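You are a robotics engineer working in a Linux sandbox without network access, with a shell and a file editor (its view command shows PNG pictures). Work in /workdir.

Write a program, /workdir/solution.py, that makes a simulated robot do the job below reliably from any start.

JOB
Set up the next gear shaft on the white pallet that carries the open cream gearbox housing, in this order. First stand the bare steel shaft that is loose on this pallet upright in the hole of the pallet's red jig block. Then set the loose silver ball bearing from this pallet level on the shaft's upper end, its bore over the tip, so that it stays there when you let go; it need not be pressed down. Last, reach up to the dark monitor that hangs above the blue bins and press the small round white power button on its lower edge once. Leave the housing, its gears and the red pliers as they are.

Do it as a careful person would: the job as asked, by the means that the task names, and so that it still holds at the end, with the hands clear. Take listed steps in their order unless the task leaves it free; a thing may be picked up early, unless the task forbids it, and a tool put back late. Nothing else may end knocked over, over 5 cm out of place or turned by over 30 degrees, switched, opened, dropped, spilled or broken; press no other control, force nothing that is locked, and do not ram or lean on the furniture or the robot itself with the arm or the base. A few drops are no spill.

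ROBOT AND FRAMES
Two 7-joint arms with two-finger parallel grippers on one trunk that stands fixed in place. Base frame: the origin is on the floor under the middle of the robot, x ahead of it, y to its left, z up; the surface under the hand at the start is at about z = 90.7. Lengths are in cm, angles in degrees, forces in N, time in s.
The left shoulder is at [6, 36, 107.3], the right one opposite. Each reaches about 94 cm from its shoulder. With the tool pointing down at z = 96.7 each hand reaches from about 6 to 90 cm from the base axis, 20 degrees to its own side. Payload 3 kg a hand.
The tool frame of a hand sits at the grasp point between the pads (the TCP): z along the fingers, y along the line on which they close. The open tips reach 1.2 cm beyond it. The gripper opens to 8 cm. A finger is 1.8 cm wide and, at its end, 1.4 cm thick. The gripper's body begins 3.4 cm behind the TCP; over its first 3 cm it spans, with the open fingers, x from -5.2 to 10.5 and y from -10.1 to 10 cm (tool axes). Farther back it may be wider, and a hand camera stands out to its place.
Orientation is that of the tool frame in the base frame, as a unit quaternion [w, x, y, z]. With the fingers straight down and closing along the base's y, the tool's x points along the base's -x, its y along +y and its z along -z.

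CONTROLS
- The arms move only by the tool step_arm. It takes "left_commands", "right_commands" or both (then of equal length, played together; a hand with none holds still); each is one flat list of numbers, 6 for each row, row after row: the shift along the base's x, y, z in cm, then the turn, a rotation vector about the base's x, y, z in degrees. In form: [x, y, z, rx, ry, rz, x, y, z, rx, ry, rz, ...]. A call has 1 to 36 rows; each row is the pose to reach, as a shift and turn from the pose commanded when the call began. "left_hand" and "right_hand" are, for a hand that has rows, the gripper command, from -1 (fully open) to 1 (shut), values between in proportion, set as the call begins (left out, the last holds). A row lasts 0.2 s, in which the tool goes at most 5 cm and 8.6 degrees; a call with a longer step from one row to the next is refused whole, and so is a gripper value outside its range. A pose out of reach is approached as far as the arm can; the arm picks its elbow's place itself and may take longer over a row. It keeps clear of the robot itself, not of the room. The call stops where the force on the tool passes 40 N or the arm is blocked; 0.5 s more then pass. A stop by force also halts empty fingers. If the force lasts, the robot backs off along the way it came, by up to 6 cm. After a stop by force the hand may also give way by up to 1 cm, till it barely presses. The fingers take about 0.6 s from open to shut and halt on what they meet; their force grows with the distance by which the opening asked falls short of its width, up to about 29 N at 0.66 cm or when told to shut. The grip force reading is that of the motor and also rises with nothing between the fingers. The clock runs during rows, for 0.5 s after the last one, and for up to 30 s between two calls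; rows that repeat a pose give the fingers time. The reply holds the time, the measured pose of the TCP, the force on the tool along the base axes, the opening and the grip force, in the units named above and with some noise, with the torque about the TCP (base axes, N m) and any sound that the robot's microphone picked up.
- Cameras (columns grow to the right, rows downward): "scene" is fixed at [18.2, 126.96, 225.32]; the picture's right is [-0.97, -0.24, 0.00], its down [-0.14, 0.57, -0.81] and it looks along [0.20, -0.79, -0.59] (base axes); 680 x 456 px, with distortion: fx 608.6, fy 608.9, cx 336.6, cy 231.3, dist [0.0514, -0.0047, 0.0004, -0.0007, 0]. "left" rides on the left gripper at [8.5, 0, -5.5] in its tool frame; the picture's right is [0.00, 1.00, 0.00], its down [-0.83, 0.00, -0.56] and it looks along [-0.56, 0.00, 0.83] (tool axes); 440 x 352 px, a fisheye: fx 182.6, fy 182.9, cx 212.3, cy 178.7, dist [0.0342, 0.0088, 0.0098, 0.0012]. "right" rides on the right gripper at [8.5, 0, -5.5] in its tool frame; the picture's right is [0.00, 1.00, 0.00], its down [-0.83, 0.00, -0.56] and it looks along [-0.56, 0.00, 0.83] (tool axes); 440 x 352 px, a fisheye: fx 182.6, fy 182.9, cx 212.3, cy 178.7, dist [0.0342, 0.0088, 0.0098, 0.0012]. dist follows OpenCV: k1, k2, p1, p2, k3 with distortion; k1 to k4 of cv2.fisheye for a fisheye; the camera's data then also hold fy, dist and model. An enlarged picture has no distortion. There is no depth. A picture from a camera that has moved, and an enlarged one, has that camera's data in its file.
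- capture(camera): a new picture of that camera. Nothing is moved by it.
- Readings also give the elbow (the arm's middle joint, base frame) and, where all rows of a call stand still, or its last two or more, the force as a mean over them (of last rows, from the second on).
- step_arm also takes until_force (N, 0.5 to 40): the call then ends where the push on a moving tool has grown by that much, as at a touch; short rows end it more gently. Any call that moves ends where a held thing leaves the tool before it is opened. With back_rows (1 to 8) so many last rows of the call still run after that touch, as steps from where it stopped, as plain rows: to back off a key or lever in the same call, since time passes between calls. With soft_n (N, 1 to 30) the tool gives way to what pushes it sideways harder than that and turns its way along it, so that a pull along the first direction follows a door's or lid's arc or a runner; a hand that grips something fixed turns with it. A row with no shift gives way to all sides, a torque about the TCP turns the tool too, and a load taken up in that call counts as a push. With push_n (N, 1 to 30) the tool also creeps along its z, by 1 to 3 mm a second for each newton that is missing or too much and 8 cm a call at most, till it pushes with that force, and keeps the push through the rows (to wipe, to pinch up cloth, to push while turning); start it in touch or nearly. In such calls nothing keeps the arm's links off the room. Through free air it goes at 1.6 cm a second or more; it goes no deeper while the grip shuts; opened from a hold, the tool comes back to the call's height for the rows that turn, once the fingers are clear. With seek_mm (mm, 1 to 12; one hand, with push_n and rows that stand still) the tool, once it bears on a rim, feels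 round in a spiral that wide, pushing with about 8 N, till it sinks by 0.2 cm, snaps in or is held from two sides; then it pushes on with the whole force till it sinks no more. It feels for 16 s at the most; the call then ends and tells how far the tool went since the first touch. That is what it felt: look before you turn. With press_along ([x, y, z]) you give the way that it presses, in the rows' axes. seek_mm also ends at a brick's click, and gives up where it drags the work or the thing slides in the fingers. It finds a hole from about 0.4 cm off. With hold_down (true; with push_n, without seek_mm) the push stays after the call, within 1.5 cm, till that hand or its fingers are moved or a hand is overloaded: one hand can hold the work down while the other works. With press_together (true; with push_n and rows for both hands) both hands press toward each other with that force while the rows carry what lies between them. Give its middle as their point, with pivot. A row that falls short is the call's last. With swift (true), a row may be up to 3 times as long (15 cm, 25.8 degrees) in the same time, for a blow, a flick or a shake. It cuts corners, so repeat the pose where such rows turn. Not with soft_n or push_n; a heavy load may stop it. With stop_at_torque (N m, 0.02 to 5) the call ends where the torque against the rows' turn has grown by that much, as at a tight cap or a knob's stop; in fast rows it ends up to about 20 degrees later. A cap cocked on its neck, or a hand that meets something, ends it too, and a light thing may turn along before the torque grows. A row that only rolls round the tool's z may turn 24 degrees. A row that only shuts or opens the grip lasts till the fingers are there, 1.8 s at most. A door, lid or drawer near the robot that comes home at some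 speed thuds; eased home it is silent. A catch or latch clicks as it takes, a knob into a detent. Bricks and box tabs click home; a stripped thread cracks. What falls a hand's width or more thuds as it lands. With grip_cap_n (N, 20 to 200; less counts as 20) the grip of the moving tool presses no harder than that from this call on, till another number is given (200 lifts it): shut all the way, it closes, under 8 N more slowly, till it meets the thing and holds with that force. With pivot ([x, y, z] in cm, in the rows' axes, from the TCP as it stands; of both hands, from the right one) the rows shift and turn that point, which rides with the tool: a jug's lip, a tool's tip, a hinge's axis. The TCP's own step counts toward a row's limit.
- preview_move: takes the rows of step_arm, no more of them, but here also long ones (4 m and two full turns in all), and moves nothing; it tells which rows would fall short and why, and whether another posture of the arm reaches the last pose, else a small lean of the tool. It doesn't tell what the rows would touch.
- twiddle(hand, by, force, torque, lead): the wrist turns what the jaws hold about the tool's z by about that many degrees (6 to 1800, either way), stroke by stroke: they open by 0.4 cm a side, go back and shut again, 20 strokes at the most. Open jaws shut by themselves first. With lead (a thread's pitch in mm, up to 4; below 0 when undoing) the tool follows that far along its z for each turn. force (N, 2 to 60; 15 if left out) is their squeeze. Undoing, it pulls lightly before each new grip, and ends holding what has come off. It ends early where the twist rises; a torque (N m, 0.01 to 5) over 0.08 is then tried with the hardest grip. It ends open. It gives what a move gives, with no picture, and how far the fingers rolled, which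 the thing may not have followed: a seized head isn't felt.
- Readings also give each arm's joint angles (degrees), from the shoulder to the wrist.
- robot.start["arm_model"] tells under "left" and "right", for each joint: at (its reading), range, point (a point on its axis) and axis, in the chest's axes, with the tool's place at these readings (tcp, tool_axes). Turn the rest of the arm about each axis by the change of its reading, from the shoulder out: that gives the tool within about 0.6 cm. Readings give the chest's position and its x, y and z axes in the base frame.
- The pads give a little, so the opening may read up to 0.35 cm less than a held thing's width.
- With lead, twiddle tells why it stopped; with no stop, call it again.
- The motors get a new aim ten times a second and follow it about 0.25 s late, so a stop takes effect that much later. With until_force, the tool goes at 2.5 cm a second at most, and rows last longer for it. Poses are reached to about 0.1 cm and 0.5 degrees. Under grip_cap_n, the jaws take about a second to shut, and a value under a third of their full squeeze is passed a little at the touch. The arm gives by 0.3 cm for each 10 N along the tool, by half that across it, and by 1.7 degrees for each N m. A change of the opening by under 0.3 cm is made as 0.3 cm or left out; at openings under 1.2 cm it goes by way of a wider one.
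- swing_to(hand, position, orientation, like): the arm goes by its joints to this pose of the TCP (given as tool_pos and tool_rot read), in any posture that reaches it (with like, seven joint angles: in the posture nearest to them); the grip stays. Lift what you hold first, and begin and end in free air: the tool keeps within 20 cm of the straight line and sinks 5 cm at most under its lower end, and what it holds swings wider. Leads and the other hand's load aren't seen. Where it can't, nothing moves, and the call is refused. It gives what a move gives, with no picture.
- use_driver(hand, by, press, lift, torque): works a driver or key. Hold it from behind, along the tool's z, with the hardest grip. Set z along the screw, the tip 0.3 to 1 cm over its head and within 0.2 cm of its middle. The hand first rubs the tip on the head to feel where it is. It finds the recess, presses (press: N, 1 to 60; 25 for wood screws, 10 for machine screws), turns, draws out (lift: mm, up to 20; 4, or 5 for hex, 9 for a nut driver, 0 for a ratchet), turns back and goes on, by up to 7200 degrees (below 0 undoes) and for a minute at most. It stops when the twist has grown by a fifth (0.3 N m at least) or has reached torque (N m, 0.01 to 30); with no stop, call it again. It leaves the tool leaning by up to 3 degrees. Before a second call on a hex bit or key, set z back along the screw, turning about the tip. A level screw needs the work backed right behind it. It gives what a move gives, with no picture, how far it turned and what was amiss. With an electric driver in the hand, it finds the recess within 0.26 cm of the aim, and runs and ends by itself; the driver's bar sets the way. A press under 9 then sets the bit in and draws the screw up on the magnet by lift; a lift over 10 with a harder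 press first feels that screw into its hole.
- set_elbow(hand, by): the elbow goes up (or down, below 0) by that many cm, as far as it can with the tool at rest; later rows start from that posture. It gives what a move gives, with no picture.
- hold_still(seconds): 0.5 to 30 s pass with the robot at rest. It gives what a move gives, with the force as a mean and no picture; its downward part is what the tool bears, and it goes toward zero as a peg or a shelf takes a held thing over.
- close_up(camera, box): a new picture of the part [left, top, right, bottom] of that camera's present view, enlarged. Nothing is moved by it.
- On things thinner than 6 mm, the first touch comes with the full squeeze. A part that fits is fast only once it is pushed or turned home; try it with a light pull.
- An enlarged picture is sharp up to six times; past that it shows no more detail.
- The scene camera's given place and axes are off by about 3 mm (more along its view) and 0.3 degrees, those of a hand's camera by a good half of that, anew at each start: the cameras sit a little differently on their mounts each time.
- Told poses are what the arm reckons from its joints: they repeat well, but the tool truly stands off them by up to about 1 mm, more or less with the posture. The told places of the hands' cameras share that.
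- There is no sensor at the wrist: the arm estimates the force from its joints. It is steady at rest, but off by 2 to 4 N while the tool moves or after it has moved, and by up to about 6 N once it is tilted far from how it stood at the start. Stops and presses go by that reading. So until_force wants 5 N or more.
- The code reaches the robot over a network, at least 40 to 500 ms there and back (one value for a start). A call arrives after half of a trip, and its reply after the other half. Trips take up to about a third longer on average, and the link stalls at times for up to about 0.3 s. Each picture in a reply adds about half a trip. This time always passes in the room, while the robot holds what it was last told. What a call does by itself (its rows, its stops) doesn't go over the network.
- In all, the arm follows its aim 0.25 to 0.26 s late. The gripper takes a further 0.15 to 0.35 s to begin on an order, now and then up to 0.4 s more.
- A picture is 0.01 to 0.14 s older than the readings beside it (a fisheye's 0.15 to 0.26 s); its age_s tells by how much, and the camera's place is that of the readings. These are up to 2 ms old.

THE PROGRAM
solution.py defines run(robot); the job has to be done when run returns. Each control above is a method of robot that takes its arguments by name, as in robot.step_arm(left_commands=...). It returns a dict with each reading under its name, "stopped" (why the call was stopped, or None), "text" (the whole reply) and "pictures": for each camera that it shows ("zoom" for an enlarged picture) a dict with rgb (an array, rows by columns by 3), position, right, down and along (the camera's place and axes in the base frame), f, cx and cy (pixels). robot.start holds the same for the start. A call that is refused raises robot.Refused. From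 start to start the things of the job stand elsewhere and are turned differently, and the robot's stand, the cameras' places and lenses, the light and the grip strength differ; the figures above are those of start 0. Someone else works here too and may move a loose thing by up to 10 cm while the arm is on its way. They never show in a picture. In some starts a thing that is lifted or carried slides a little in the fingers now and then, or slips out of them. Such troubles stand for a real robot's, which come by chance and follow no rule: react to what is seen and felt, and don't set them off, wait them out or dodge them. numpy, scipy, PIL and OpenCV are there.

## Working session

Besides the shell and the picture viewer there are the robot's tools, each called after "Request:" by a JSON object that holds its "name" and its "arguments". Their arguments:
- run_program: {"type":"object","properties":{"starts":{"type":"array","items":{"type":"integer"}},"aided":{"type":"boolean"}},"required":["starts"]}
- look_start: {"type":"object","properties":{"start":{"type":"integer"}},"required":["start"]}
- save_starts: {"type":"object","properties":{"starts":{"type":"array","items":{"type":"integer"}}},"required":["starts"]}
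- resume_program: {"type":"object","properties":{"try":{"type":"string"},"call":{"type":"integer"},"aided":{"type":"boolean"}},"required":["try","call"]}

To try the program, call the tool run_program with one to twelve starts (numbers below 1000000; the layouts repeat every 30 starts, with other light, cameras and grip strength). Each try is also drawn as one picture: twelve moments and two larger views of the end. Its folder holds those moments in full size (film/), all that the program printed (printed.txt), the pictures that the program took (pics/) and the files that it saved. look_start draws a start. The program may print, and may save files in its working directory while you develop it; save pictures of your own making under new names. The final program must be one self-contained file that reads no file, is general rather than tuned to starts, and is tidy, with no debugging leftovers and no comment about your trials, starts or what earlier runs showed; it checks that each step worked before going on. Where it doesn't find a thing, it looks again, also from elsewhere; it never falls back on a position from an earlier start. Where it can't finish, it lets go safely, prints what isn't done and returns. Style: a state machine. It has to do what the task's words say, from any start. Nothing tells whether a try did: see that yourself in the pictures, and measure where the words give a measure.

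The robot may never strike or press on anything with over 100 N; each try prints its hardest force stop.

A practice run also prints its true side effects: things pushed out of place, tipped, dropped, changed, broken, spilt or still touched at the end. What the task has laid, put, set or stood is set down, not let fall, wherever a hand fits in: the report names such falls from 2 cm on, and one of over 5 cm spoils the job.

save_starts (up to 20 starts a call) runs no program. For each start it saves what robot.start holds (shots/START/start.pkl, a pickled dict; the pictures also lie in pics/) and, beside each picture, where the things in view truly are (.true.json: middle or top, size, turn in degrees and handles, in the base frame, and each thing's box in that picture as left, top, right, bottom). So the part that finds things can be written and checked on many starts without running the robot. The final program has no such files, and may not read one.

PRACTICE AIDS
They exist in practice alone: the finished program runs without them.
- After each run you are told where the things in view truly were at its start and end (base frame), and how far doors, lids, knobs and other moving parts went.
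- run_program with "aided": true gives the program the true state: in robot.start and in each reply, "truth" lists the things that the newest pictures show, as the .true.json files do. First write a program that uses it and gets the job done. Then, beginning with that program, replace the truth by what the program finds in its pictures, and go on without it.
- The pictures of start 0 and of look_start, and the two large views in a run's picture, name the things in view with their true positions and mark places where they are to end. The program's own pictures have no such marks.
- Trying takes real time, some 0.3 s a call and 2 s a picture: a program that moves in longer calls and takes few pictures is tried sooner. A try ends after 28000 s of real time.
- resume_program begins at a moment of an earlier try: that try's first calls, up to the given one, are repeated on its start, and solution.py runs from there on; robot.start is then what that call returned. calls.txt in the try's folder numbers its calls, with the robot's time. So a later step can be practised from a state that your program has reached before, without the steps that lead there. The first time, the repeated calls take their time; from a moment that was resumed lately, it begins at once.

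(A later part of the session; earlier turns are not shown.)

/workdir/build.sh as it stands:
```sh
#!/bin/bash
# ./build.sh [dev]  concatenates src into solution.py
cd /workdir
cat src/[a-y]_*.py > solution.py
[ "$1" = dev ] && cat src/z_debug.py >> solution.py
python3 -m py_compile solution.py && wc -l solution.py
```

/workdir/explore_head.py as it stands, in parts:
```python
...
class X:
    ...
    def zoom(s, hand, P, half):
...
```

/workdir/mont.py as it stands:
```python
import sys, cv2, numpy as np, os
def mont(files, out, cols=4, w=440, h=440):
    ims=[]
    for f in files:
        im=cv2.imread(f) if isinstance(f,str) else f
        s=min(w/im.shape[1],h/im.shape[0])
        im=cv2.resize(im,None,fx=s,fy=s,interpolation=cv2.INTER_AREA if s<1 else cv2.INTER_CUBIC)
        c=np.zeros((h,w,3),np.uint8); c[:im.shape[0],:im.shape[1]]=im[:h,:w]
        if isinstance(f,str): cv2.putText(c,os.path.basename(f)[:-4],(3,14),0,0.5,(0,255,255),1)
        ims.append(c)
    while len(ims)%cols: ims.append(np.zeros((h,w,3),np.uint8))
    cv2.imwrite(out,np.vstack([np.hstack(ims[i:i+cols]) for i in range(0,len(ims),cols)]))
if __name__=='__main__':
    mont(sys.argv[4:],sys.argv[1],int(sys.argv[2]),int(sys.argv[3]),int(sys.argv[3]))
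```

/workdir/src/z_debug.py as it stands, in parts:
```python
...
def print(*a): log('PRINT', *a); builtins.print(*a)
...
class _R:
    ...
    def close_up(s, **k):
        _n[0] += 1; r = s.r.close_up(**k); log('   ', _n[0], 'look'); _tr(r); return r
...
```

```bash
cd /workdir; for s in 10 13 8; do grep -A14 'STATE press_button' runs/012_start$s/log.txt | cut -c1-200; done; grep -A60 -m1 'STATE find_button' runs/012_start11/log.txt | cut -c1-150 | grep -v look; grep -o '"name": "monitor power button"[^}]*}' shots/10/pics/*right*.true.json shots/10/pics/*.true.json | head -3
```

```text
STATE press_button None
    68 t=150.4 r [ 59.43  -3.29 145.17] yaw -20 tilt 89.9 open 0.0 F [3.2, -1.3, -1.8]  
    69 t=152.1 r [ 61.86  -6.22 145.17] yaw -10 tilt 98.1 open 0.0 F [3.2, 2.3, -1.1]  
    70 look
    71 t=156.0 r [ 67.72  -7.1  146.05] yaw -10 tilt 98.1 open 0.0 F [1.8, -0.6, -0.2]  
    72 look
      fit24 button_edges 2 (array([ 71.75,  -7.73, 146.53]), 'lean 99.9') support 0.94 [0.9, 0.99] 
    73 t=158.5 r [ 69.86  -7.41 146.16] yaw -12 tilt 99.9 open 0.0 F [3.0, -0.7, -0.9]  
    74 t=161.6 r [ 67.86  -7.02 145.82] yaw -12 tilt 100.0 open 0.0 F [4.1, -3.5, -0.7]  ['a touch in row 6; it went on from row 9', 'heard: click, click, click']
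STATE park None
    75 t=163.4 r [ 62.02  -5.92 144.75] yaw -12 tilt 99.9 open 0.0 F [3.8, -0.3, 0.8]  
    76 t=165.7 r [ 46.15 -13.68 134.98] yaw -0 tilt 79.9 open 0.0 F [3.8, 0.8, -1.1]  
    77 t=169.3 r [ 42.11 -13.65 117.06] yaw -0 tilt 0.2 open 0.0 F [1.9, -0.4, 1.2]  
    78 t=170.6 r [ 42.11 -13.65 117.07] yaw -0 tilt 0.2 open 0.0 F [1.9, -0.4, 1.2]  
    79 t=173.2 r [ 43.9  -37.83 121.33] yaw -0 tilt 0.2 open 0.0 F [-0.7, -2.0, 0.8]  
STATE press_button None
    66 t=129.3 r [ 69.76  -3.23 145.4 ] yaw -20 tilt 90.0 open 0.0 F [2.8, 0.3, 8.7]  
    67 t=130.9 r [ 71.96  -6.2  145.07] yaw -10 tilt 99.0 open 0.0 F [0.3, 2.1, 8.5]  
    68 look
    69 t=134.4 r [ 77.83  -7.07 146.11] yaw -10 tilt 99.0 open 0.0 F [1.3, -0.2, 8.5]  
    70 look
      fit24 button_edges 2 (array([ 81.65,  -7.69, 146.54]), 'lean 99.8') support 0.99 [0.99, 0.99] 
    71 t=136.4 r [ 79.77  -7.32 146.19] yaw -12 tilt 99.4 open 0.0 F [0.1, 1.5, 10.1]  
    72 t=139.6 r [ 77.84  -7.05 145.84] yaw -12 tilt 99.4 open 0.0 F [2.5, 0.1, 7.9]  ['a touch in row 7; it went on from row 9', 'heard: click']
STATE park None
    73 t=141.4 r [ 72.    -5.92 144.87] yaw -12 tilt 99.4 open 0.0 F [2.6, -0.3, 8.2]  
    74 t=143.6 r [ 56.11 -13.71 134.96] yaw -0 tilt 80.2 open 0.0 F [2.3, 0.8, 5.1]  
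    75 t=146.9 r [ 52.11 -13.72 116.96] yaw 0 tilt 0.3 open 0.0 F [1.3, -1.1, -1.3]  
    76 t=148.1 r [ 52.1  -13.73 116.96] yaw 0 tilt 0.3 open 0.0 F [1.2, -1.2, -1.3]  
    77 t=150.5 r [ 43.95 -37.9  121.2 ] yaw 0 tilt 0.3 open 0.0 F [1.4, -0.7, -0.8]  
STATE press_button None
    79 t=164.0 l [ 64.45  -2.06 145.07] yaw 20 tilt 89.8 open 0.0 F [1.5, 0.6, -0.7]  
    80 t=166.5 l [ 67.1    4.45 144.87] yaw -15 tilt 99.6 open 0.0 F [3.1, -0.3, -1.2]  
    81 look
    82 t=170.1 l [ 72.86   3.17 145.88] yaw -15 tilt 99.6 open 0.0 F [0.5, -0.1, -0.3]  
    83 look
      fit25 button_edges 2 (array([ 76.73,   2.34, 146.5 ]), 'lean 99.7') support 0.99 [0.99, 0.99] 
    84 t=172.2 l [ 74.78   2.75 146.16] yaw -15 tilt 99.6 open 0.0 F [1.2, 0.7, -1.0]  
    85 t=175.5 l [ 72.9    3.18 145.8 ] yaw -15 tilt 99.6 open 0.0 F [1.8, 0.6, -0.9]  ['a touch in row 8; it went on from row 9', 'heard: click']
STATE park None
    86 t=177.3 l [ 67.11   4.5  144.84] yaw -15 tilt 99.6 open 0.0 F [0.0, -0.4, 0.2]  
    87 t=179.6 l [ 50.96  12.09 134.99] yaw -0 tilt 80.0 open 0.0 F [2.1, 0.5, 0.3]  
    88 t=183.0 l [ 46.99  12.13 116.97] yaw -0 tilt 0.3 open 0.0 F [0.3, 0.3, 0.4]  
    89 t=184.2 l [ 46.98  12.13 116.99] yaw -0 tilt 0.3 open 0.0 F [0.3, 0.1, 0.3]  
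    90 t=186.7 l [ 43.93  38.   121.22] yaw -0 tilt 0.3 open 0.0 F [-0.2, -1.4, 1.0]  
STATE find_button None
    59 t=130.9 r [ 47.43  -8.9  116.89] yaw 0 tilt 0.2 open 6.27 F [1.0, 1.7, -1.5]  
    60 t=134.7 r [ 54.4   -0.91 138.9 ] yaw 0 tilt 90.0 open 6.27 F [0.6, 3.2, 1.8]  
      TRUTH monitor power button [77.0, -2.7, 146.6] None
      fit22 button_edges 1 (array([ 76.63,  -2.36, 146.43]), 'lean 97.5') support 0.98  
    62 t=140.2 r [ 58.08  -7.42 141.8 ] yaw 15 tilt 89.9 open 6.27 F [0.0, 4.6, 1.7]  
      fit23 button_edges 2 (array([ 76.75,  -2.38, 146.43]), 'lean 98.1') support 0.84 [0.76, 0.92] 
    64 t=142.9 r [ 64.48   2.   145.05] yaw -20 tilt 89.9 open 6.27 F [0.5, 1.7, 3.1]  
      fit24 button_edges 3 (array([ 76.68,  -2.39, 146.48]), 'lean 97.6') support 0.66 [0.96, 0.38, 0.64] 
    66 t=145.3 r [ 55.2    4.99 138.95] yaw -15 tilt 90.0 open 6.27 F [-1.4, 1.6, 2.3]  
      fit25 button_edges 1 (array([ 76.81,  -2.38, 146.64]), 'lean 97.5') support 0.90  
    68 t=150.6 r [ 57.59  -2.46 141.97] yaw 0 tilt 90.2 open 6.27 F [-0.1, 2.2, 1.4]  
      fit26 button_edges 2 (array([ 76.66,  -2.38, 146.45]), 'lean 98.0') support 0.79 [0.63, 0.95] 
    70 t=153.5 r [ 65.58   4.76 145.08] yaw -35 tilt 90.0 open 6.27 F [0.3, 1.5, 2.8]  
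      fit27 button_edges 3 (array([ 76.56,  -2.38, 146.46]), 'lean 105.2') support 0.56 [0.69, 0.49, 0.51] 
    72 t=156.9 r [ 55.23  -6.94 138.86] yaw 15 tilt 90.0 open 6.27 F [0.7, 4.0, 2.9]  
      fit28 button_edges 1 (array([ 77.  ,  -2.37, 146.55]), 'lean 98.2') support 0.92  
    74 t=162.3 r [ 60.39 -12.   141.88] yaw 30 tilt 90.2 open 6.27 F [-0.5, 3.4, -0.9]  
      fit29 button_edges 2 (array([ 76.31,  -2.55, 146.23]), 'lean 97.1') support 0.72 [0.55, 0.9] 
    76 t=165.4 r [ 54.42  13.06 138.91] yaw 0 tilt 90.1 open 6.27 F [-0.6, 2.4, 1.4]  
      fit30 button_edges 1 (array([ 77.4 ,   3.41, 146.56]), 'lean 105.7') support 0.58  
    78 t=171.3 r [ 54.4  -14.93 138.84] yaw 0 tilt 90.2 open 6.27 F [-0.5, 3.6, 1.4]  
      fit31 button_edges 1 (array([ 76.8 ,  -2.31, 146.38]), 'lean 98.1') support 0.75  
PRINT Setback in FIND_BUTTON: the power button is not in sight
STATE recover None
    80 t=176.7 r [ 48.38 -14.97 138.88] yaw 0 tilt 90.2 open 6.27 F [0.5, 1.5, 1.8]  
    81 t=178.2 r [ 51.47  -8.91 134.9 ] yaw 0 tilt 80.0 open 6.27 F [0.8, 3.1, 2.5]  
    82 t=181.8 r [ 47.48  -8.88 116.9 ] yaw 0 tilt 0.4 open 6.27 F [1.5, 0.3, -1.3]  
STATE find_button None
    83 t=183.2 r [ 47.48  -8.88 116.91] yaw 0 tilt 0.4 open 6.27 F [1.4, 0.4, -1.3]  
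    84 t=187.0 r [ 54.46  -0.96 138.87] yaw 0 tilt 90.0 open 6.27 F [0.0, 2.9, 1.5]  
      fit32 button_edges 1 (array([ 76.76,  -2.36, 146.5 ]), 'lean 97.6') support 0.98  
    86 t=192.4 r [ 58.25  -7.45 141.83] yaw 15 tilt 90.0 open 6.27 F [-0.6, 4.5, 1.5]  
      fit33 button_edges 2 (array([ 76.69,  -2.38, 146.4 ]), 'lean 98.6') support 0.79 [0.85, 0.73] 
    88 t=195.2 r [ 64.48   2.04 145.  ] yaw -20 tilt 90.0 open 6.27 F [0.1, 2.3, 2.7]  
      fit34 button_edges 3 (array([ 76.59,  -2.4 , 146.4 ]), 'lean 98.8') support 0.59 [0.93, 0.28, 0.55] 
    90 t=197.6 r [ 55.16   5.04 138.9 ] yaw -15 tilt 90.0 open 6.27 F [0.5, 1.6, 0.7]  
      fit35 button_edges 1 (array([ 76.65,  -2.31, 146.49]), 'lean 98.9') support 0.76  
    92 t=203.2 r [ 57.48  -2.35 141.84] yaw -0 tilt 90.0 open 6.27 F [0.5, 3.1, 1.8]  
      fit36 button_edges 2 (array([ 76.66,  -2.38, 146.45]), 'lean 98.9') support 0.81 [0.64, 0.98] 
    94 t=206.1 r [ 65.57   4.77 145.07] yaw -35 tilt 89.9 open 6.27 F [-0.2, 1.5, 2.0]  
      fit37 button_edges 3 (array([ 76.52,  -2.37, 146.4 ]), 'lean 101.5') support 0.52 [0.65, 0.68, 0.24] 
    96 t=209.7 r [ 55.27  -6.9  138.83] yaw 15 tilt 90.0 open 6.27 F [-0.1, 3.5, 1.6]  
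      fit38 button_edges 1 (array([ 76.5 ,  -2.43, 146.26]), 'lean 97.6') support 0.89  
shots/10/pics/000_right.true.json:"name": "monitor power button", "centre": [72.0, -7.7, 146.6], "handles": [[71.8, -7.7, 146.6]], "moves": "slides", "axis": [0.97, -0.21, 0.15], "now": -0.0, "shut_open": [0.0, 0.2]}
shots/10/pics/000_left.true.json:"name": "monitor power button", "centre": [72.0, -7.7, 146.6], "handles": [[71.8, -7.7, 146.6]], "moves": "slides", "axis": [0.97, -0.21, 0.15], "now": -0.0, "shut_open": [0.0, 0.2]}
shots/10/pics/000_right.true.json:"name": "monitor power button", "centre": [72.0, -7.7, 146.6], "handles": [[71.8, -7.7, 146.6]], "moves": "slides", "axis": [0.97, -0.21, 0.15], "now": -0.0, "shut_open": [0.0, 0.2]}
```

View /workdir/runs/012_start10/film.png

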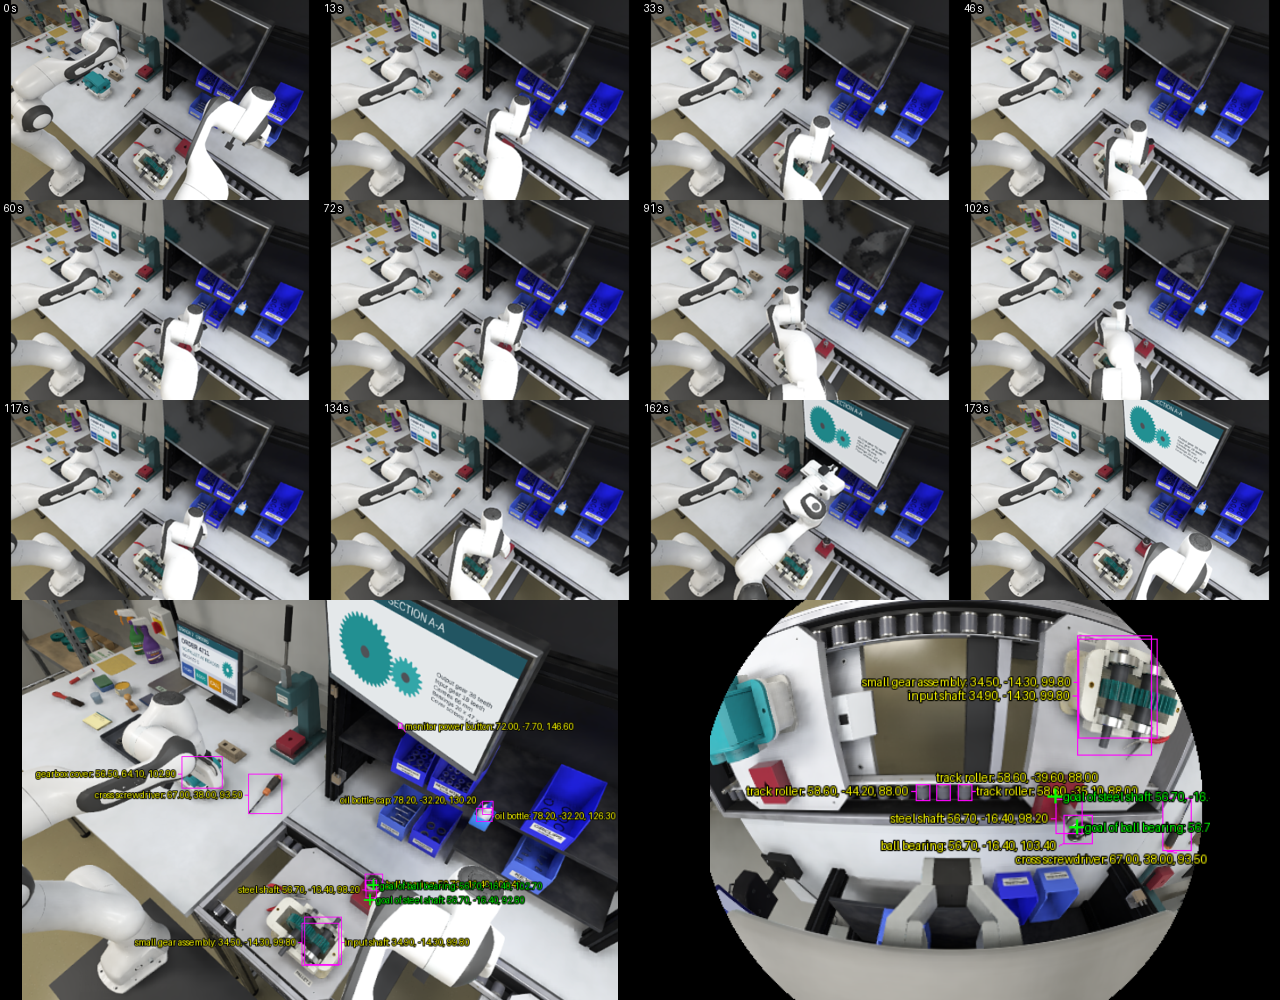

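```bash
cd /workdir && ls runs/012_start10/film; python3 - <<'EOF'
import glob,cv2
from mont import mont
ims=[]
for r in ['010_start4']+['012_start%d'%s for s in (5,6,8,10,11,12,13,14)]:
    f=sorted(glob.glob('runs/%s/film/*'%r))
    f=[x for x in f if 'scene' in x or True]
    im=cv2.imread('runs/%s/film.png'%r)[400:600,960:1280].copy(); cv2.putText(im,r,(3,190),0,.6,(0,255,255),2); ims.append(im)
mont(ims,'view/a.png',5,320,200)
EOF
```

```text
00_0s.png
01_13s.png
02_33s.png
03_46s.png
04_60s.png
05_72s.png
06_91s.png
07_102s.png
08_117s.png
09_134s.png
10_162s.png
11_173s.png
```

View /workdir/view/a.png

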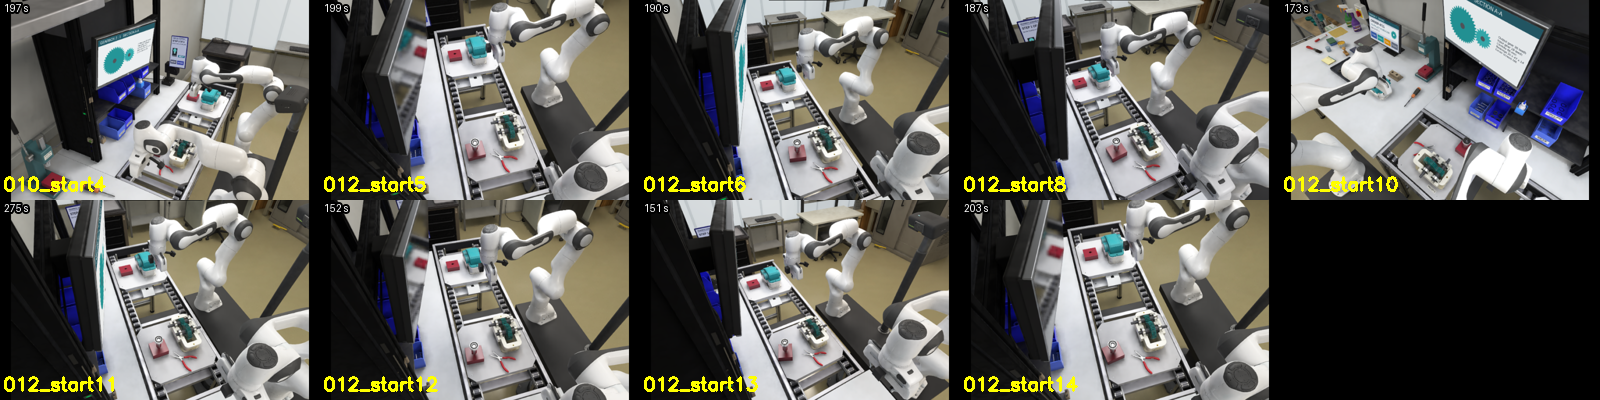

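```bash
cd /workdir && cat > solution.py <<'EOF'
import numpy as np, cv2
from scipy.spatial.transform import Rotation as R
np.set_printoptions(precision=2,suppress=True)
def run(robot):
    f=open('log.txt','w')
    w,x,y,z=robot.start['right_tool_rot']; Z=R.from_quat([x,y,z,w]).as_matrix()[:,2]; p0=np.array(robot.start['right_tool_pos'])
    tot=0
    def go(d,look=False):
        nonlocal tot
        tot+=d
        r=robot.step_arm(right_commands=(list(d*Z)+[0,0,0])*2)
        now=[t['now'] for t in r.get('truth',[]) if t['name']=='monitor power button']
        b=''
        if look:
            c=robot.capture(camera='scene'); now=[t['now'] for t in c.get('truth',[]) if t['name']=='monitor power button']
            b=c['pictures']['scene']['rgb'][40:90,420:520].mean()
        print('%.2f'%tot,'%.2f'%((np.array(r['right_tool_pos'])-p0)@Z),'F %.1f'%(np.array(r['right_contact_force'])@Z),now,[l for l in r['text'].split('\n') if 'heard' in l],b,file=f,flush=True)
    go(0.5,True)
    for k in range(2):
        for _ in range(8): go(0.1,True)
        for _ in range(8): go(-0.1,True)
EOF
```

```text
(no output)
```

Request:
{"name": "resume_program", "arguments": {"try": "012_start10", "call": 73, "aided": true}}

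```text
start 10: the program ran to its end; ended at 208 s after 66 calls; force stops 0; side effects: none; picture: runs/013_start10/film.png
truly, at the start (base frame, cm): steel shaft middle [45.1, -15.4, 97.4], turned 119.0 degrees; near jig's hole top [56.7, -16.4, 92.8], turned -2.0 degrees; ball bearing middle [56.1, 4.6, 92.7], turned 121.0 degrees; mouth of the shaft's upper journal top [45.1, -15.4, 101.9], turned 119.0 degrees; monitor power button middle [72.0, -7.7, 146.6], slid to -0.0 (shut 0.0, open 0.2); oil bottle middle [78.2, -32.2, 126.3], turned -180.0 degrees; nut middle [84.7, -25.0, 124.7], turned 165.0 degrees; nut middle [84.8, -22.5, 124.7], turned 142.0 degrees; nut middle [84.8, -20.3, 124.7], turned 119.0 degrees; circlip middle [87.9, -44.2, 124.4], turned 170.0 degrees; nut middle [87.2, -25.1, 124.7], turned 73.0 degrees; nut middle [84.5, -18.2, 124.7], turned 96.0 degrees; nut middle [87.0, -22.7, 124.7], turned 50.0 degrees; circlip middle [87.8, -48.2, 124.4], turned 100.0 degrees; parts bin middle [86.9, -21.5, 129.4], turned 180.0 degrees; nut middle [87.1, -20.3, 124.7], turned 27.0 degrees
truly, at the end (base frame, cm): steel shaft middle [56.7, -16.4, 98.2], turned 119.0 degrees; near jig's hole top [56.7, -16.4, 92.8], turned -1.0 degrees; ball bearing middle [56.7, -16.4, 103.4], turned 121.0 degrees; mouth of the shaft's upper journal top [56.7, -16.4, 102.7], turned 119.0 degrees; monitor power button middle [72.0, -7.7, 146.6], slid to -0.0 (shut 0.0, open 0.2); parts bin middle [86.9, -10.0, 129.4], turned -180.0 degrees; washer middle [87.0, -10.1, 124.7], turned 120.0 degrees; washer middle [86.9, -12.7, 124.7], turned 150.0 degrees; nut middle [84.5, -18.2, 124.7], turned 96.0 degrees; thumb screw middle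 [56.5, 54.3, 100.8], turned 180.0 degrees; parts bin middle [86.9, -21.5, 129.4], turned 180.0 degrees; washer middle [89.7, -7.2, 124.7], turned 0.0 degrees; nut middle [84.8, -20.3, 124.7], turned 119.0 degrees; washer middle [89.7, -9.8, 124.7], turned 30.0 degrees; nut middle [87.0, -18.0, 124.7], turned 4.0 degrees; nut middle [84.8, -22.5, 124.7], turned 142.0 degrees
truly, parts that move: monitor power button slides from 0 (shut) to 2 (open) mm: -0 at the start, -0 to -0 on the way, -0 at the end; input shaft turns from 0 (shut) to 360 (open) degrees: -0 at the start, -0 to -0 on the way, 0 at the end; track roller turns from 0 (shut) to 360 (open) degrees: 0 at the start, 0 to 0 on the way, 0 at the end; track roller turns from 0 (shut) to 360 (open) degrees: 0 at the start, 0 to 0 on the way, 0 at the end; track roller turns from 0 (shut) to 360 (open) degrees: 0 at the start, 0 to 0 on the way, 0 at the end; track roller turns from 0 (shut) to 360 (open) degrees: 0 at the start, 0 to 0 on the way, 0 at the end; press ram slides from 0 (shut) to 61 (open) mm: -0 at the start, -0 to -0 on the way, -0 at the end; track roller turns from 0 (shut) to 360 (open) degrees: 0 at the start, 0 to 0 on the way, 0 at the end
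```

```bash
cd /workdir && ./build.sh dev; ls -t runs | head -1; cat runs/$(ls -t runs | head -1)/log.txt
```

```text
1155 solution.py
013_start10
0.50 0.52 F 1.4 [] [] 55.300466666666665
0.60 0.68 F 0.3 [] [] 55.28333333333333
0.70 0.68 F 0.2 [] [] 55.4392
0.80 0.75 F 1.9 [] [] 55.49986666666667
0.90 0.86 F 2.3 [] ['heard: click'] 208.30126666666666
1.00 0.89 F -0.2 [] [] 207.97973333333334
1.10 0.89 F -1.8 [] [] 208.26726666666667
1.20 0.89 F -4.0 [] [] 207.8698
1.30 0.90 F -8.7 [] [] 207.70566666666667
1.20 0.89 F -6.8 [] [] 207.92566666666667
1.10 0.89 F -2.0 [] [] 208.14486666666667
1.00 0.89 F -0.5 [] [] 208.18873333333335
0.90 0.85 F 2.8 [] [] 207.92733333333334
0.80 0.79 F 3.1 [] [] 208.16833333333332
0.70 0.75 F 3.7 [] [] 207.90893333333332
0.60 0.61 F 4.7 [] [] 207.9342
0.50 0.53 F 5.3 [] [] 207.57753333333332
0.60 0.60 F 4.5 [] [] 207.52613333333332
0.70 0.72 F 2.7 [] [] 207.95933333333332
0.80 0.77 F 2.1 [] [] 208.16206666666668
0.90 0.85 F 1.1 [] ['heard: click'] 55.352466666666665
1.00 0.89 F 0.9 [] [] 55.311733333333336
1.10 0.90 F -1.0 [] [] 55.39593333333333
1.20 0.93 F -4.8 [] [] 55.52746666666667
1.30 0.93 F -8.5 [] [] 55.5772
1.20 0.93 F -5.1 [] [] 55.4566
1.10 0.93 F -5.1 [] [] 55.558933333333336
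1.00 0.92 F -1.4 [] [] 55.426066666666664
0.90 0.87 F 4.0 [] ['heard: click'] 208.1706
0.80 0.78 F 4.4 [] [] 208.18306666666666
0.70 0.75 F 4.9 [] [] 208.09006666666667
0.60 0.62 F 5.0 [] [] 207.81313333333333
0.50 0.53 F 5.4 [] [] 207.91286666666667
```

```bash
cd /workdir; python3 - <<'EOF'
import cv2,glob
from mont import mont
fs=sorted(glob.glob('runs/012_start10/pics/*zoom.png'))[-3:]
mont([cv2.imread(f) for f in fs],'view/a.png',3,620,620)
EOF
```

```text
(no output)
```

View /workdir/view/a.png

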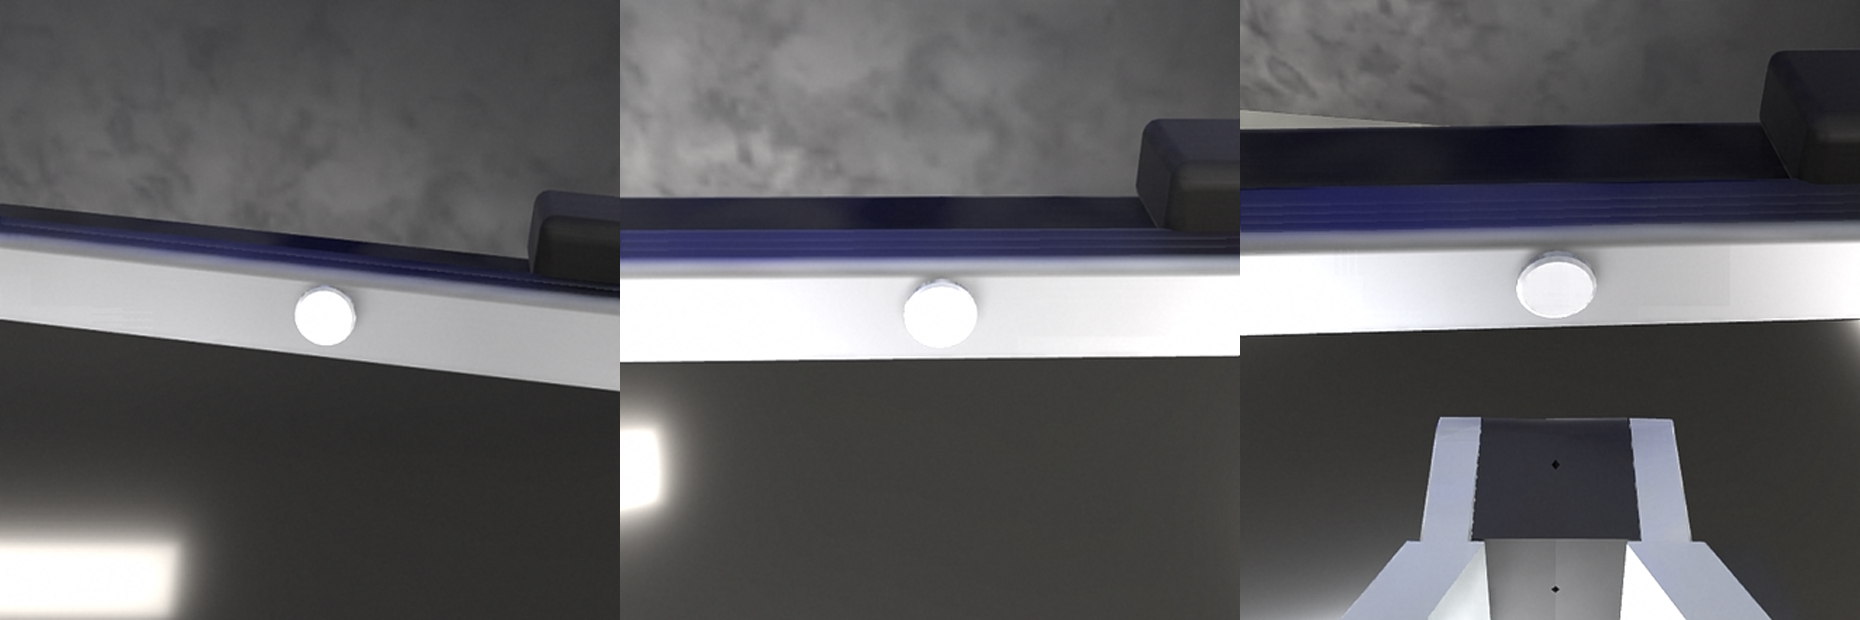

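```bash
cd /workdir && cat > solution.py <<'EOF'
import numpy as np, cv2
from scipy.spatial.transform import Rotation as R
np.set_printoptions(precision=2,suppress=True)
def run(robot):
    f=open('log.txt','w'); rng=np.random.default_rng(0)
    w,x,y,z=robot.start['right_tool_rot']; A=R.from_quat([x,y,z,w]).as_matrix(); p0=np.array(robot.start['right_tool_pos'])
    cur=np.zeros(3); clicks=[]
    def go(pts,**k):
        nonlocal cur
        r=robot.step_arm(right_commands=[v for p in pts for v in list(A@(np.array(p)-cur))+[0,0,0]],**k)
        m=A.T@(np.array(r['right_tool_pos'])-p0)
        cur=np.array(pts[-1],float) if not k else m
        n=r['text'].count('click'); clicks.append(n); return n,m,r
    def lit(): return robot.capture(camera='scene')['pictures']['scene']['rgb'][40:90,420:520].mean()>130
    state=lit()
    for style,dy in (('uf8',0),('uf5',0),('listen',0),('poke',0),('uf8',0.7),('uf5',0.7),('listen',0.7),('poke',0.7)):
        for rep in range(6):
            ox,oy=rng.normal(0,0.1,2); oy+=dy; z0=rng.uniform(-0.05,0.05)
            P=lambda d:[ox,oy,d+z0]
            go([P(0),P(0),P(0)]); clicks.clear(); info=''
            if style[:2]=='uf':
                go([P(d) for d in np.arange(0.2,1.7,0.2)]+[P(0.6),P(-0.4),P(-1.4)],until_force=float(style[2]),back_rows=3)
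            elif style=='poke':
                go([P(d) for d in (0.3,0.6,0.8,1.0,1.1,1.1,0.3,0,0)])
            else:
                for d in np.arange(0.5,1.5,0.12):
                    n,m,r=go([P(d)])
                    if n: break
                info='%.2f %.2f'%(d+z0,m[2])
                go([P(0),P(0),P(0)])
            new=lit(); print(style,dy,'%.2f %.2f'%(ox,oy),clicks,'toggled' if new!=state else 'SAME',info,file=f,flush=True); state=new
EOF
```

```text
(no output)
```

Request:
{"name": "resume_program", "arguments": {"try": "012_start10", "call": 73, "aided": true}}

```text
start 10: the program ran to its end; ended at 414 s after 196 calls; force stops 1, the hardest at 40 N; side effects: none; picture: runs/014_start10/film.png
truly, at the start (base frame, cm): steel shaft middle [45.1, -15.4, 97.4], turned 119.0 degrees; near jig's hole top [56.7, -16.4, 92.8], turned -2.0 degrees; ball bearing middle [56.1, 4.6, 92.7], turned 121.0 degrees; mouth of the shaft's upper journal top [45.1, -15.4, 101.9], turned 119.0 degrees; monitor power button middle [72.0, -7.7, 146.6], slid to -0.0 (shut 0.0, open 0.2); oil bottle middle [78.2, -32.2, 126.3], turned -180.0 degrees; nut middle [84.7, -25.0, 124.7], turned 165.0 degrees; nut middle [84.8, -22.5, 124.7], turned 142.0 degrees; nut middle [84.8, -20.3, 124.7], turned 119.0 degrees; circlip middle [87.9, -44.2, 124.4], turned 170.0 degrees; nut middle [87.2, -25.1, 124.7], turned 73.0 degrees; nut middle [84.5, -18.2, 124.7], turned 96.0 degrees; nut middle [87.0, -22.7, 124.7], turned 50.0 degrees; circlip middle [87.8, -48.2, 124.4], turned 100.0 degrees; parts bin middle [86.9, -21.5, 129.4], turned 180.0 degrees; nut middle [87.1, -20.3, 124.7], turned 27.0 degrees
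truly, at the end (base frame, cm): steel shaft middle [56.7, -16.4, 98.2], turned 119.0 degrees; near jig's hole top [56.7, -16.4, 92.8], turned -1.0 degrees; ball bearing middle [56.7, -16.4, 103.4], turned 121.0 degrees; mouth of the shaft's upper journal top [56.7, -16.4, 102.7], turned 119.0 degrees; monitor power button middle [72.0, -7.7, 146.6], slid to -0.0 (shut 0.0, open 0.2); parts bin middle [86.9, -10.0, 129.4], turned -180.0 degrees; washer middle [84.4, -10.2, 124.4], turned 120.0 degrees; washer middle [87.0, -10.1, 124.7], turned 120.0 degrees; washer middle [86.9, -12.7, 124.7], turned 150.0 degrees; thumb screw middle [56.5, 54.3, 100.8], turned 180.0 degrees; nut middle [84.5, -18.2, 124.7], turned 96.0 degrees; washer middle [89.7, -7.2, 124.7], turned 0.0 degrees; washer middle [89.7, -9.8, 124.7], turned 30.0 degrees; nut middle [84.8, -20.3, 124.7], turned 119.0 degrees; parts bin middle [86.9, -21.5, 129.4], turned 180.0 degrees; nut middle [87.0, -18.0, 124.7], turned 4.0 degrees
truly, parts that move: monitor power button slides from 0 (shut) to 2 (open) mm: -0 at the start, -0 to 1.4 on the way, -0 at the end
```

```bash
cd /workdir && ./build.sh dev; ls -t runs | head -1; cat runs/$(ls -t runs | head -1)/log.txt
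```

```text
1155 solution.py
014_start10
uf8 0 0.01 -0.01 [1] toggled 
uf8 0 0.01 -0.05 [2] SAME 
uf8 0 0.13 0.09 [1] toggled 
uf8 0 -0.13 -0.06 [1] toggled 
uf8 0 -0.23 -0.02 [2] SAME 
uf8 0 -0.07 -0.05 [1] toggled 
uf5 0 0.04 0.10 [2] SAME 
uf5 0 0.14 -0.07 [1] toggled 
uf5 0 0.09 0.01 [2] SAME 
uf5 0 -0.09 -0.05 [1] toggled 
uf5 0 -0.10 -0.02 [2] SAME 
uf5 0 0.05 0.02 [2] toggled 
listen 0 -0.07 -0.01 [0, 0, 0, 1, 0] SAME 0.90 0.86
listen 0 0.15 -0.13 [0, 0, 0, 1, 0] toggled 0.84 0.88
listen 0 0.13 0.08 [0, 0, 0, 0, 2, 0] SAME 0.97 0.90
listen 0 -0.03 0.15 [0, 0, 0, 1, 0] toggled 0.87 0.87
listen 0 0.18 0.13 [0, 0, 0, 0, 1, 0] toggled 1.01 0.92
listen 0 -0.12 -0.00 [0, 0, 0, 1, 0] toggled 0.82 0.83
poke 0 -0.13 0.04 [2] SAME 
poke 0 0.07 -0.12 [1] toggled 
poke 0 -0.04 -0.12 [1] toggled 
poke 0 -0.05 0.03 [1] toggled 
poke 0 0.16 0.13 [1] SAME 
poke 0 -0.22 0.01 [1] toggled 
uf8 0.7 0.10 0.64 [1] toggled 
uf8 0.7 0.06 0.88 [3] SAME 
uf8 0.7 -0.07 0.79 [3] toggled 
uf8 0.7 0.20 0.72 [1] toggled 
uf8 0.7 -0.04 0.59 [1] toggled 
uf8 0.7 0.06 0.76 [1] toggled 
uf5 0.7 -0.08 0.87 [4] toggled 
uf5 0.7 0.16 0.66 [1] toggled 
uf5 0.7 0.02 0.80 [1] toggled 
uf5 0.7 -0.06 0.57 [1] toggled 
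uf5 0.7 0.05 0.80 [1] toggled 
uf5 0.7 -0.11 0.79 [1] toggled 
listen 0.7 -0.07 0.76 [0, 0, 0, 1, 0] toggled 0.87 0.88
listen 0.7 0.04 0.64 [0, 0, 0, 0, 1, 0] toggled 0.93 0.91
listen 0.7 -0.01 0.72 [0, 0, 0, 2, 0] toggled 0.90 0.91
listen 0.7 -0.08 0.84 [0, 0, 0, 1, 0] toggled 0.82 0.84
listen 0.7 0.08 0.82 [0, 0, 0, 1, 0] toggled 0.91 0.90
listen 0.7 0.08 0.71 [0, 0, 0, 1, 0] toggled 0.83 0.86
poke 0.7 -0.01 0.62 [1] toggled 
poke 0.7 0.01 0.73 [1] toggled 
poke 0.7 -0.10 0.60 [1] toggled 
poke 0.7 0.04 0.83 [2] SAME 
poke 0.7 0.10 0.84 [1] toggled 
poke 0.7 -0.24 0.82 [1] toggled 
```

```bash
cd /workdir && cat > press_head.py <<'EOF'
import numpy as np, cv2
from scipy.spatial.transform import Rotation as R
np.set_printoptions(precision=2,suppress=True)
class P:
    """corner/edge of the finger tip driven in the button's frame (x down, y side, z in); z=0 at resume tip"""
    def __init__(s,robot):
        s.r=robot; s.f=open('log.txt','w')
        w,x,y,z=robot.start['right_tool_rot']; s.A=R.from_quat([x,y,z,w]).as_matrix(); s.p=np.array(robot.start['right_tool_pos']); s.o=s.p+1.2*s.A[:,2]
        s.B=s.A.copy(); s.tip=np.array([0,0,1.2]); s.clicks=[]; s.goalB=s.A.copy()
    def log(s,*a): print(*a,file=s.f,flush=True)
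    def style(s,a,b,tip):
        s.go([[0,0,-2]]*3)
        s.tip=np.array(tip,float); s.goalB=s.A@R.from_euler('y',-a,degrees=True).as_matrix()@R.from_euler('x',b,degrees=True).as_matrix()
        rv=R.from_matrix(s.goalB@s.B.T).as_rotvec(degrees=True); d=s.o+s.A@[0,0,-2]-s.goalB@s.tip-s.p
        s.r.step_arm(right_commands=[v for k in list(range(1,9))+[8,8] for v in list(d*k/8)+list(rv*k/8)]); s.p=s.p+d; s.B=s.goalB
    def go(s,pts,**k):
        T=[s.o+s.A@p-s.B@s.tip for p in pts]
        r=s.r.step_arm(right_commands=[v for t in T for v in list(t-s.p)+[0,0,0]],**k)
        m=np.array(r['right_tool_pos']); s.p=np.where(abs(m-T[-1])<0.14,T[-1],m) if (k or r['stopped']) else T[-1]
        s.n=r['text'].count('click'); s.clicks.append(s.n); s.m=s.A.T@(m+s.B@s.tip-s.o); s.F=s.A.T@r['right_contact_force']; s.rep=r
    def lit(s): return s.r.capture(camera='scene')['pictures']['scene']['rgb'][40:90,420:520].mean()>130
    def now(s):
        c=s.r.close_up(camera='right',box=[172,170,252,250]); return [t['now'] for t in c.get('truth',[]) if t['name']=='monitor power button']
EOF
cat press_head.py > solution.py; cat >> solution.py <<'EOF'
def run(robot):
    s=P(robot)
    for a,b,tip in ((-15,10,(-0.8,1.3,1.2)),(15,10,(0.8,1.3,1.2)),(-20,0,(-0.85,0.4,1.2))):
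        s.style(a,b,tip); s.log('style',a,b,tip,'n in tool',s.B.T@s.A[:,2]); s.go([[0,0,0]]*3)
        for d in list(np.arange(0.6,1.35,0.1))+[1.2,1.1,1.0,0.9,0.8,0.7]:
            s.go([[0,0,d]]*2); s.log('%.2f'%d,s.m,s.F,s.n,s.now())
        s.log('lit',s.lit())
EOF
```

```text
(no output)
```

Request:
{"name": "resume_program", "arguments": {"try": "012_start10", "call": 73, "aided": true}}

```text
start 10: the program ran to its end; ended at 239 s after 96 calls; force stops 0; side effects: monitor key is still touched; picture: runs/015_start10/film.png
truly, at the start (base frame, cm): steel shaft middle [45.1, -15.4, 97.4], turned 119.0 degrees; near jig's hole top [56.7, -16.4, 92.8], turned -2.0 degrees; ball bearing middle [56.1, 4.6, 92.7], turned 121.0 degrees; mouth of the shaft's upper journal top [45.1, -15.4, 101.9], turned 119.0 degrees; monitor power button middle [72.0, -7.7, 146.6], slid to -0.0 (shut 0.0, open 0.2); oil bottle middle [78.2, -32.2, 126.3], turned -180.0 degrees; nut middle [84.7, -25.0, 124.7], turned 165.0 degrees; nut middle [84.8, -22.5, 124.7], turned 142.0 degrees; nut middle [84.8, -20.3, 124.7], turned 119.0 degrees; circlip middle [87.9, -44.2, 124.4], turned 170.0 degrees; nut middle [87.2, -25.1, 124.7], turned 73.0 degrees; nut middle [84.5, -18.2, 124.7], turned 96.0 degrees; nut middle [87.0, -22.7, 124.7], turned 50.0 degrees; circlip middle [87.8, -48.2, 124.4], turned 100.0 degrees; parts bin middle [86.9, -21.5, 129.4], turned 180.0 degrees; nut middle [87.1, -20.3, 124.7], turned 27.0 degrees
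truly, at the end (base frame, cm): steel shaft middle [56.7, -16.4, 98.2], turned 119.0 degrees; near jig's hole top [56.7, -16.4, 92.8], turned -1.0 degrees; ball bearing middle [56.7, -16.4, 103.4], turned 121.0 degrees; mouth of the shaft's upper journal top [56.7, -16.4, 102.7], turned 119.0 degrees; parts bin middle [86.9, -10.0, 129.4], turned -180.0 degrees; washer middle [87.0, -7.2, 124.7], turned 90.0 degrees; washer middle [87.0, -10.1, 124.7], turned 120.0 degrees; washer middle [86.9, -12.7, 124.7], turned 150.0 degrees; nut middle [84.5, -18.2, 124.7], turned 96.0 degrees; thumb screw middle [56.5, 54.3, 100.8], turned 180.0 degrees; parts bin middle [86.9, -21.5, 129.4], turned 180.0 degrees; nut middle [84.8, -20.3, 124.7], turned 119.0 degrees; washer middle [89.7, -7.2, 124.7], turned 0.0 degrees; washer middle [89.7, -9.8, 124.7], turned 30.0 degrees; nut middle [87.0, -18.0, 124.7], turned 4.0 degrees; washer middle [89.7, -7.0, 124.4], turned -90.0 degrees
truly, parts that move: monitor power button slides from 0 (shut) to 2 (open) mm: -0 at the start, -0 to 1.5 on the way, -0 at the end
```

```bash
cd /workdir && ./build.sh dev; R=runs/$(ls -t runs | head -1); echo $R; cat $R/log.txt; python3 - <<EOF
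import cv2,glob
from mont import mont
fs=sorted(glob.glob('$R/pics/*zoom.png'))
mont([cv2.imread(fs[i]) for i in (0,3,7,14,17,21,28,31,35)],'view/a.png',3,440,440)
EOF
```

```text
1155 solution.py
runs/015_start10
style -15 10 (-0.8, 1.3, 1.2) n in tool [-0.26  0.17  0.95]
0.60 [-0.04  0.08  0.62] [-0.03 -0.51  1.65] 0 [-0.0]
0.70 [-0.02  0.07  0.74] [ 1.1  -1.67  2.49] 0 [-0.0]
0.80 [-0.01  0.08  0.74] [ 1.22 -1.65  2.57] 0 [-0.0]
0.90 [-0.01  0.08  0.85] [ 0.87 -0.43  0.96] 1 [0.07]
1.00 [0.01 0.09 0.93] [ 0.29 -1.61 -0.99] 0 [0.15]
1.10 [0.01 0.09 0.93] [ 0.69 -2.63 -3.25] 0 [0.15]
1.20 [0.   0.09 0.94] [ 3.32 -4.66 -8.82] 0 [0.15]
1.30 [0.   0.08 0.94] [  3.65  -4.45 -10.46] 0 [0.15]
1.20 [0.   0.09 0.94] [ 3.59 -4.59 -8.98] 0 [0.15]
1.10 [0.   0.09 0.94] [ 3.29 -2.88 -6.35] 0 [0.15]
1.00 [0.01 0.09 0.93] [ 0.77 -2.65 -3.36] 0 [0.15]
0.90 [0.   0.09 0.9 ] [ 1.03 -1.07  0.22] 0 [0.11]
0.80 [-0.04  0.09  0.83] [ 0.96 -1.03  0.43] 0 [0.03]
0.70 [-0.03  0.04  0.74] [ 0.43 -1.42  3.29] 0 [-0.0]
lit True
style 15 10 (0.8, 1.3, 1.2) n in tool [0.26 0.17 0.95]
0.60 [-0.04  0.02  0.64] [ 1.34 -0.83  3.74] 0 [-0.0]
0.70 [0.   0.08 0.75] [ 1.87 -1.2   2.78] 0 [-0.0]
0.80 [0.   0.08 0.75] [ 1.69 -1.08  2.89] 0 [-0.0]
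0.90 [-0.03  0.07  0.85] [ 0.76 -1.22  1.64] 1 [0.08]
1.00 [-0.    0.08  0.96] [ 0.67 -1.81  0.63] 0 [0.15]
1.10 [-0.    0.07  0.96] [ 0.88 -2.42 -1.57] 0 [0.15]
1.20 [-0.    0.07  0.97] [ 3.16 -4.2  -6.29] 0 [0.15]
1.30 [-0.    0.07  0.97] [ 3.09 -3.88 -7.89] 0 [0.15]
1.20 [-0.    0.08  0.96] [ 3.31 -4.25 -6.62] 0 [0.15]
1.10 [-0.    0.08  0.96] [ 1.01 -2.3  -2.02] 0 [0.15]
1.00 [-0.    0.08  0.96] [ 0.93 -2.57 -1.86] 0 [0.15]
0.90 [0.   0.08 0.92] [ 1.84 -0.86  0.76] 0 [0.11]
0.80 [-0.01  0.07  0.82] [ 2.   -0.8   1.13] 0 [0.04]
0.70 [-0.01  0.06  0.72] [2.62 0.72 2.7 ] 0 [-0.0]
lit False
style -20 0 (-0.85, 0.4, 1.2) n in tool [-0.34 -0.    0.94]
0.60 [-0.04 -0.02  0.59] [ 0.39 -1.57  2.49] 0 [-0.0]
0.70 [-0.    0.    0.74] [1.44 1.04 2.85] 0 [-0.0]
0.80 [0.02 0.09 0.79] [0.6  0.31 2.21] 0 [0.03]
0.90 [-0.04  0.08  0.86] [0.45 1.25 1.24] 2 [0.13]
1.00 [-0.03  0.06  0.89] [ 1.5  -0.53 -1.82] 0 [0.14]
1.10 [-0.04  0.06  0.89] [ 2.39 -2.58 -6.87] 0 [0.15]
1.20 [-0.04  0.06  0.89] [ 2.09 -2.67 -6.28] 0 [0.15]
1.30 [-0.03  0.06  0.9 ] [  5.6   -4.73 -12.  ] 0 [0.15]
1.20 [-0.03  0.06  0.9 ] [ 5.34 -2.88 -9.72] 0 [0.15]
1.10 [-0.03  0.06  0.9 ] [ 2.43 -2.74 -6.64] 0 [0.15]
1.00 [-0.04  0.06  0.89] [ 1.43 -1.   -2.14] 0 [0.15]
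0.90 [-0.03  0.05  0.86] [ 1.65 -0.64  1.99] 0 [0.11]
0.80 [-0.04  0.06  0.82] [ 1.77 -0.62  2.07] 0 [0.08]
0.70 [-0.05  0.13  0.73] [ 0.49 -0.77  4.08] 0 [-0.0]
lit True
```

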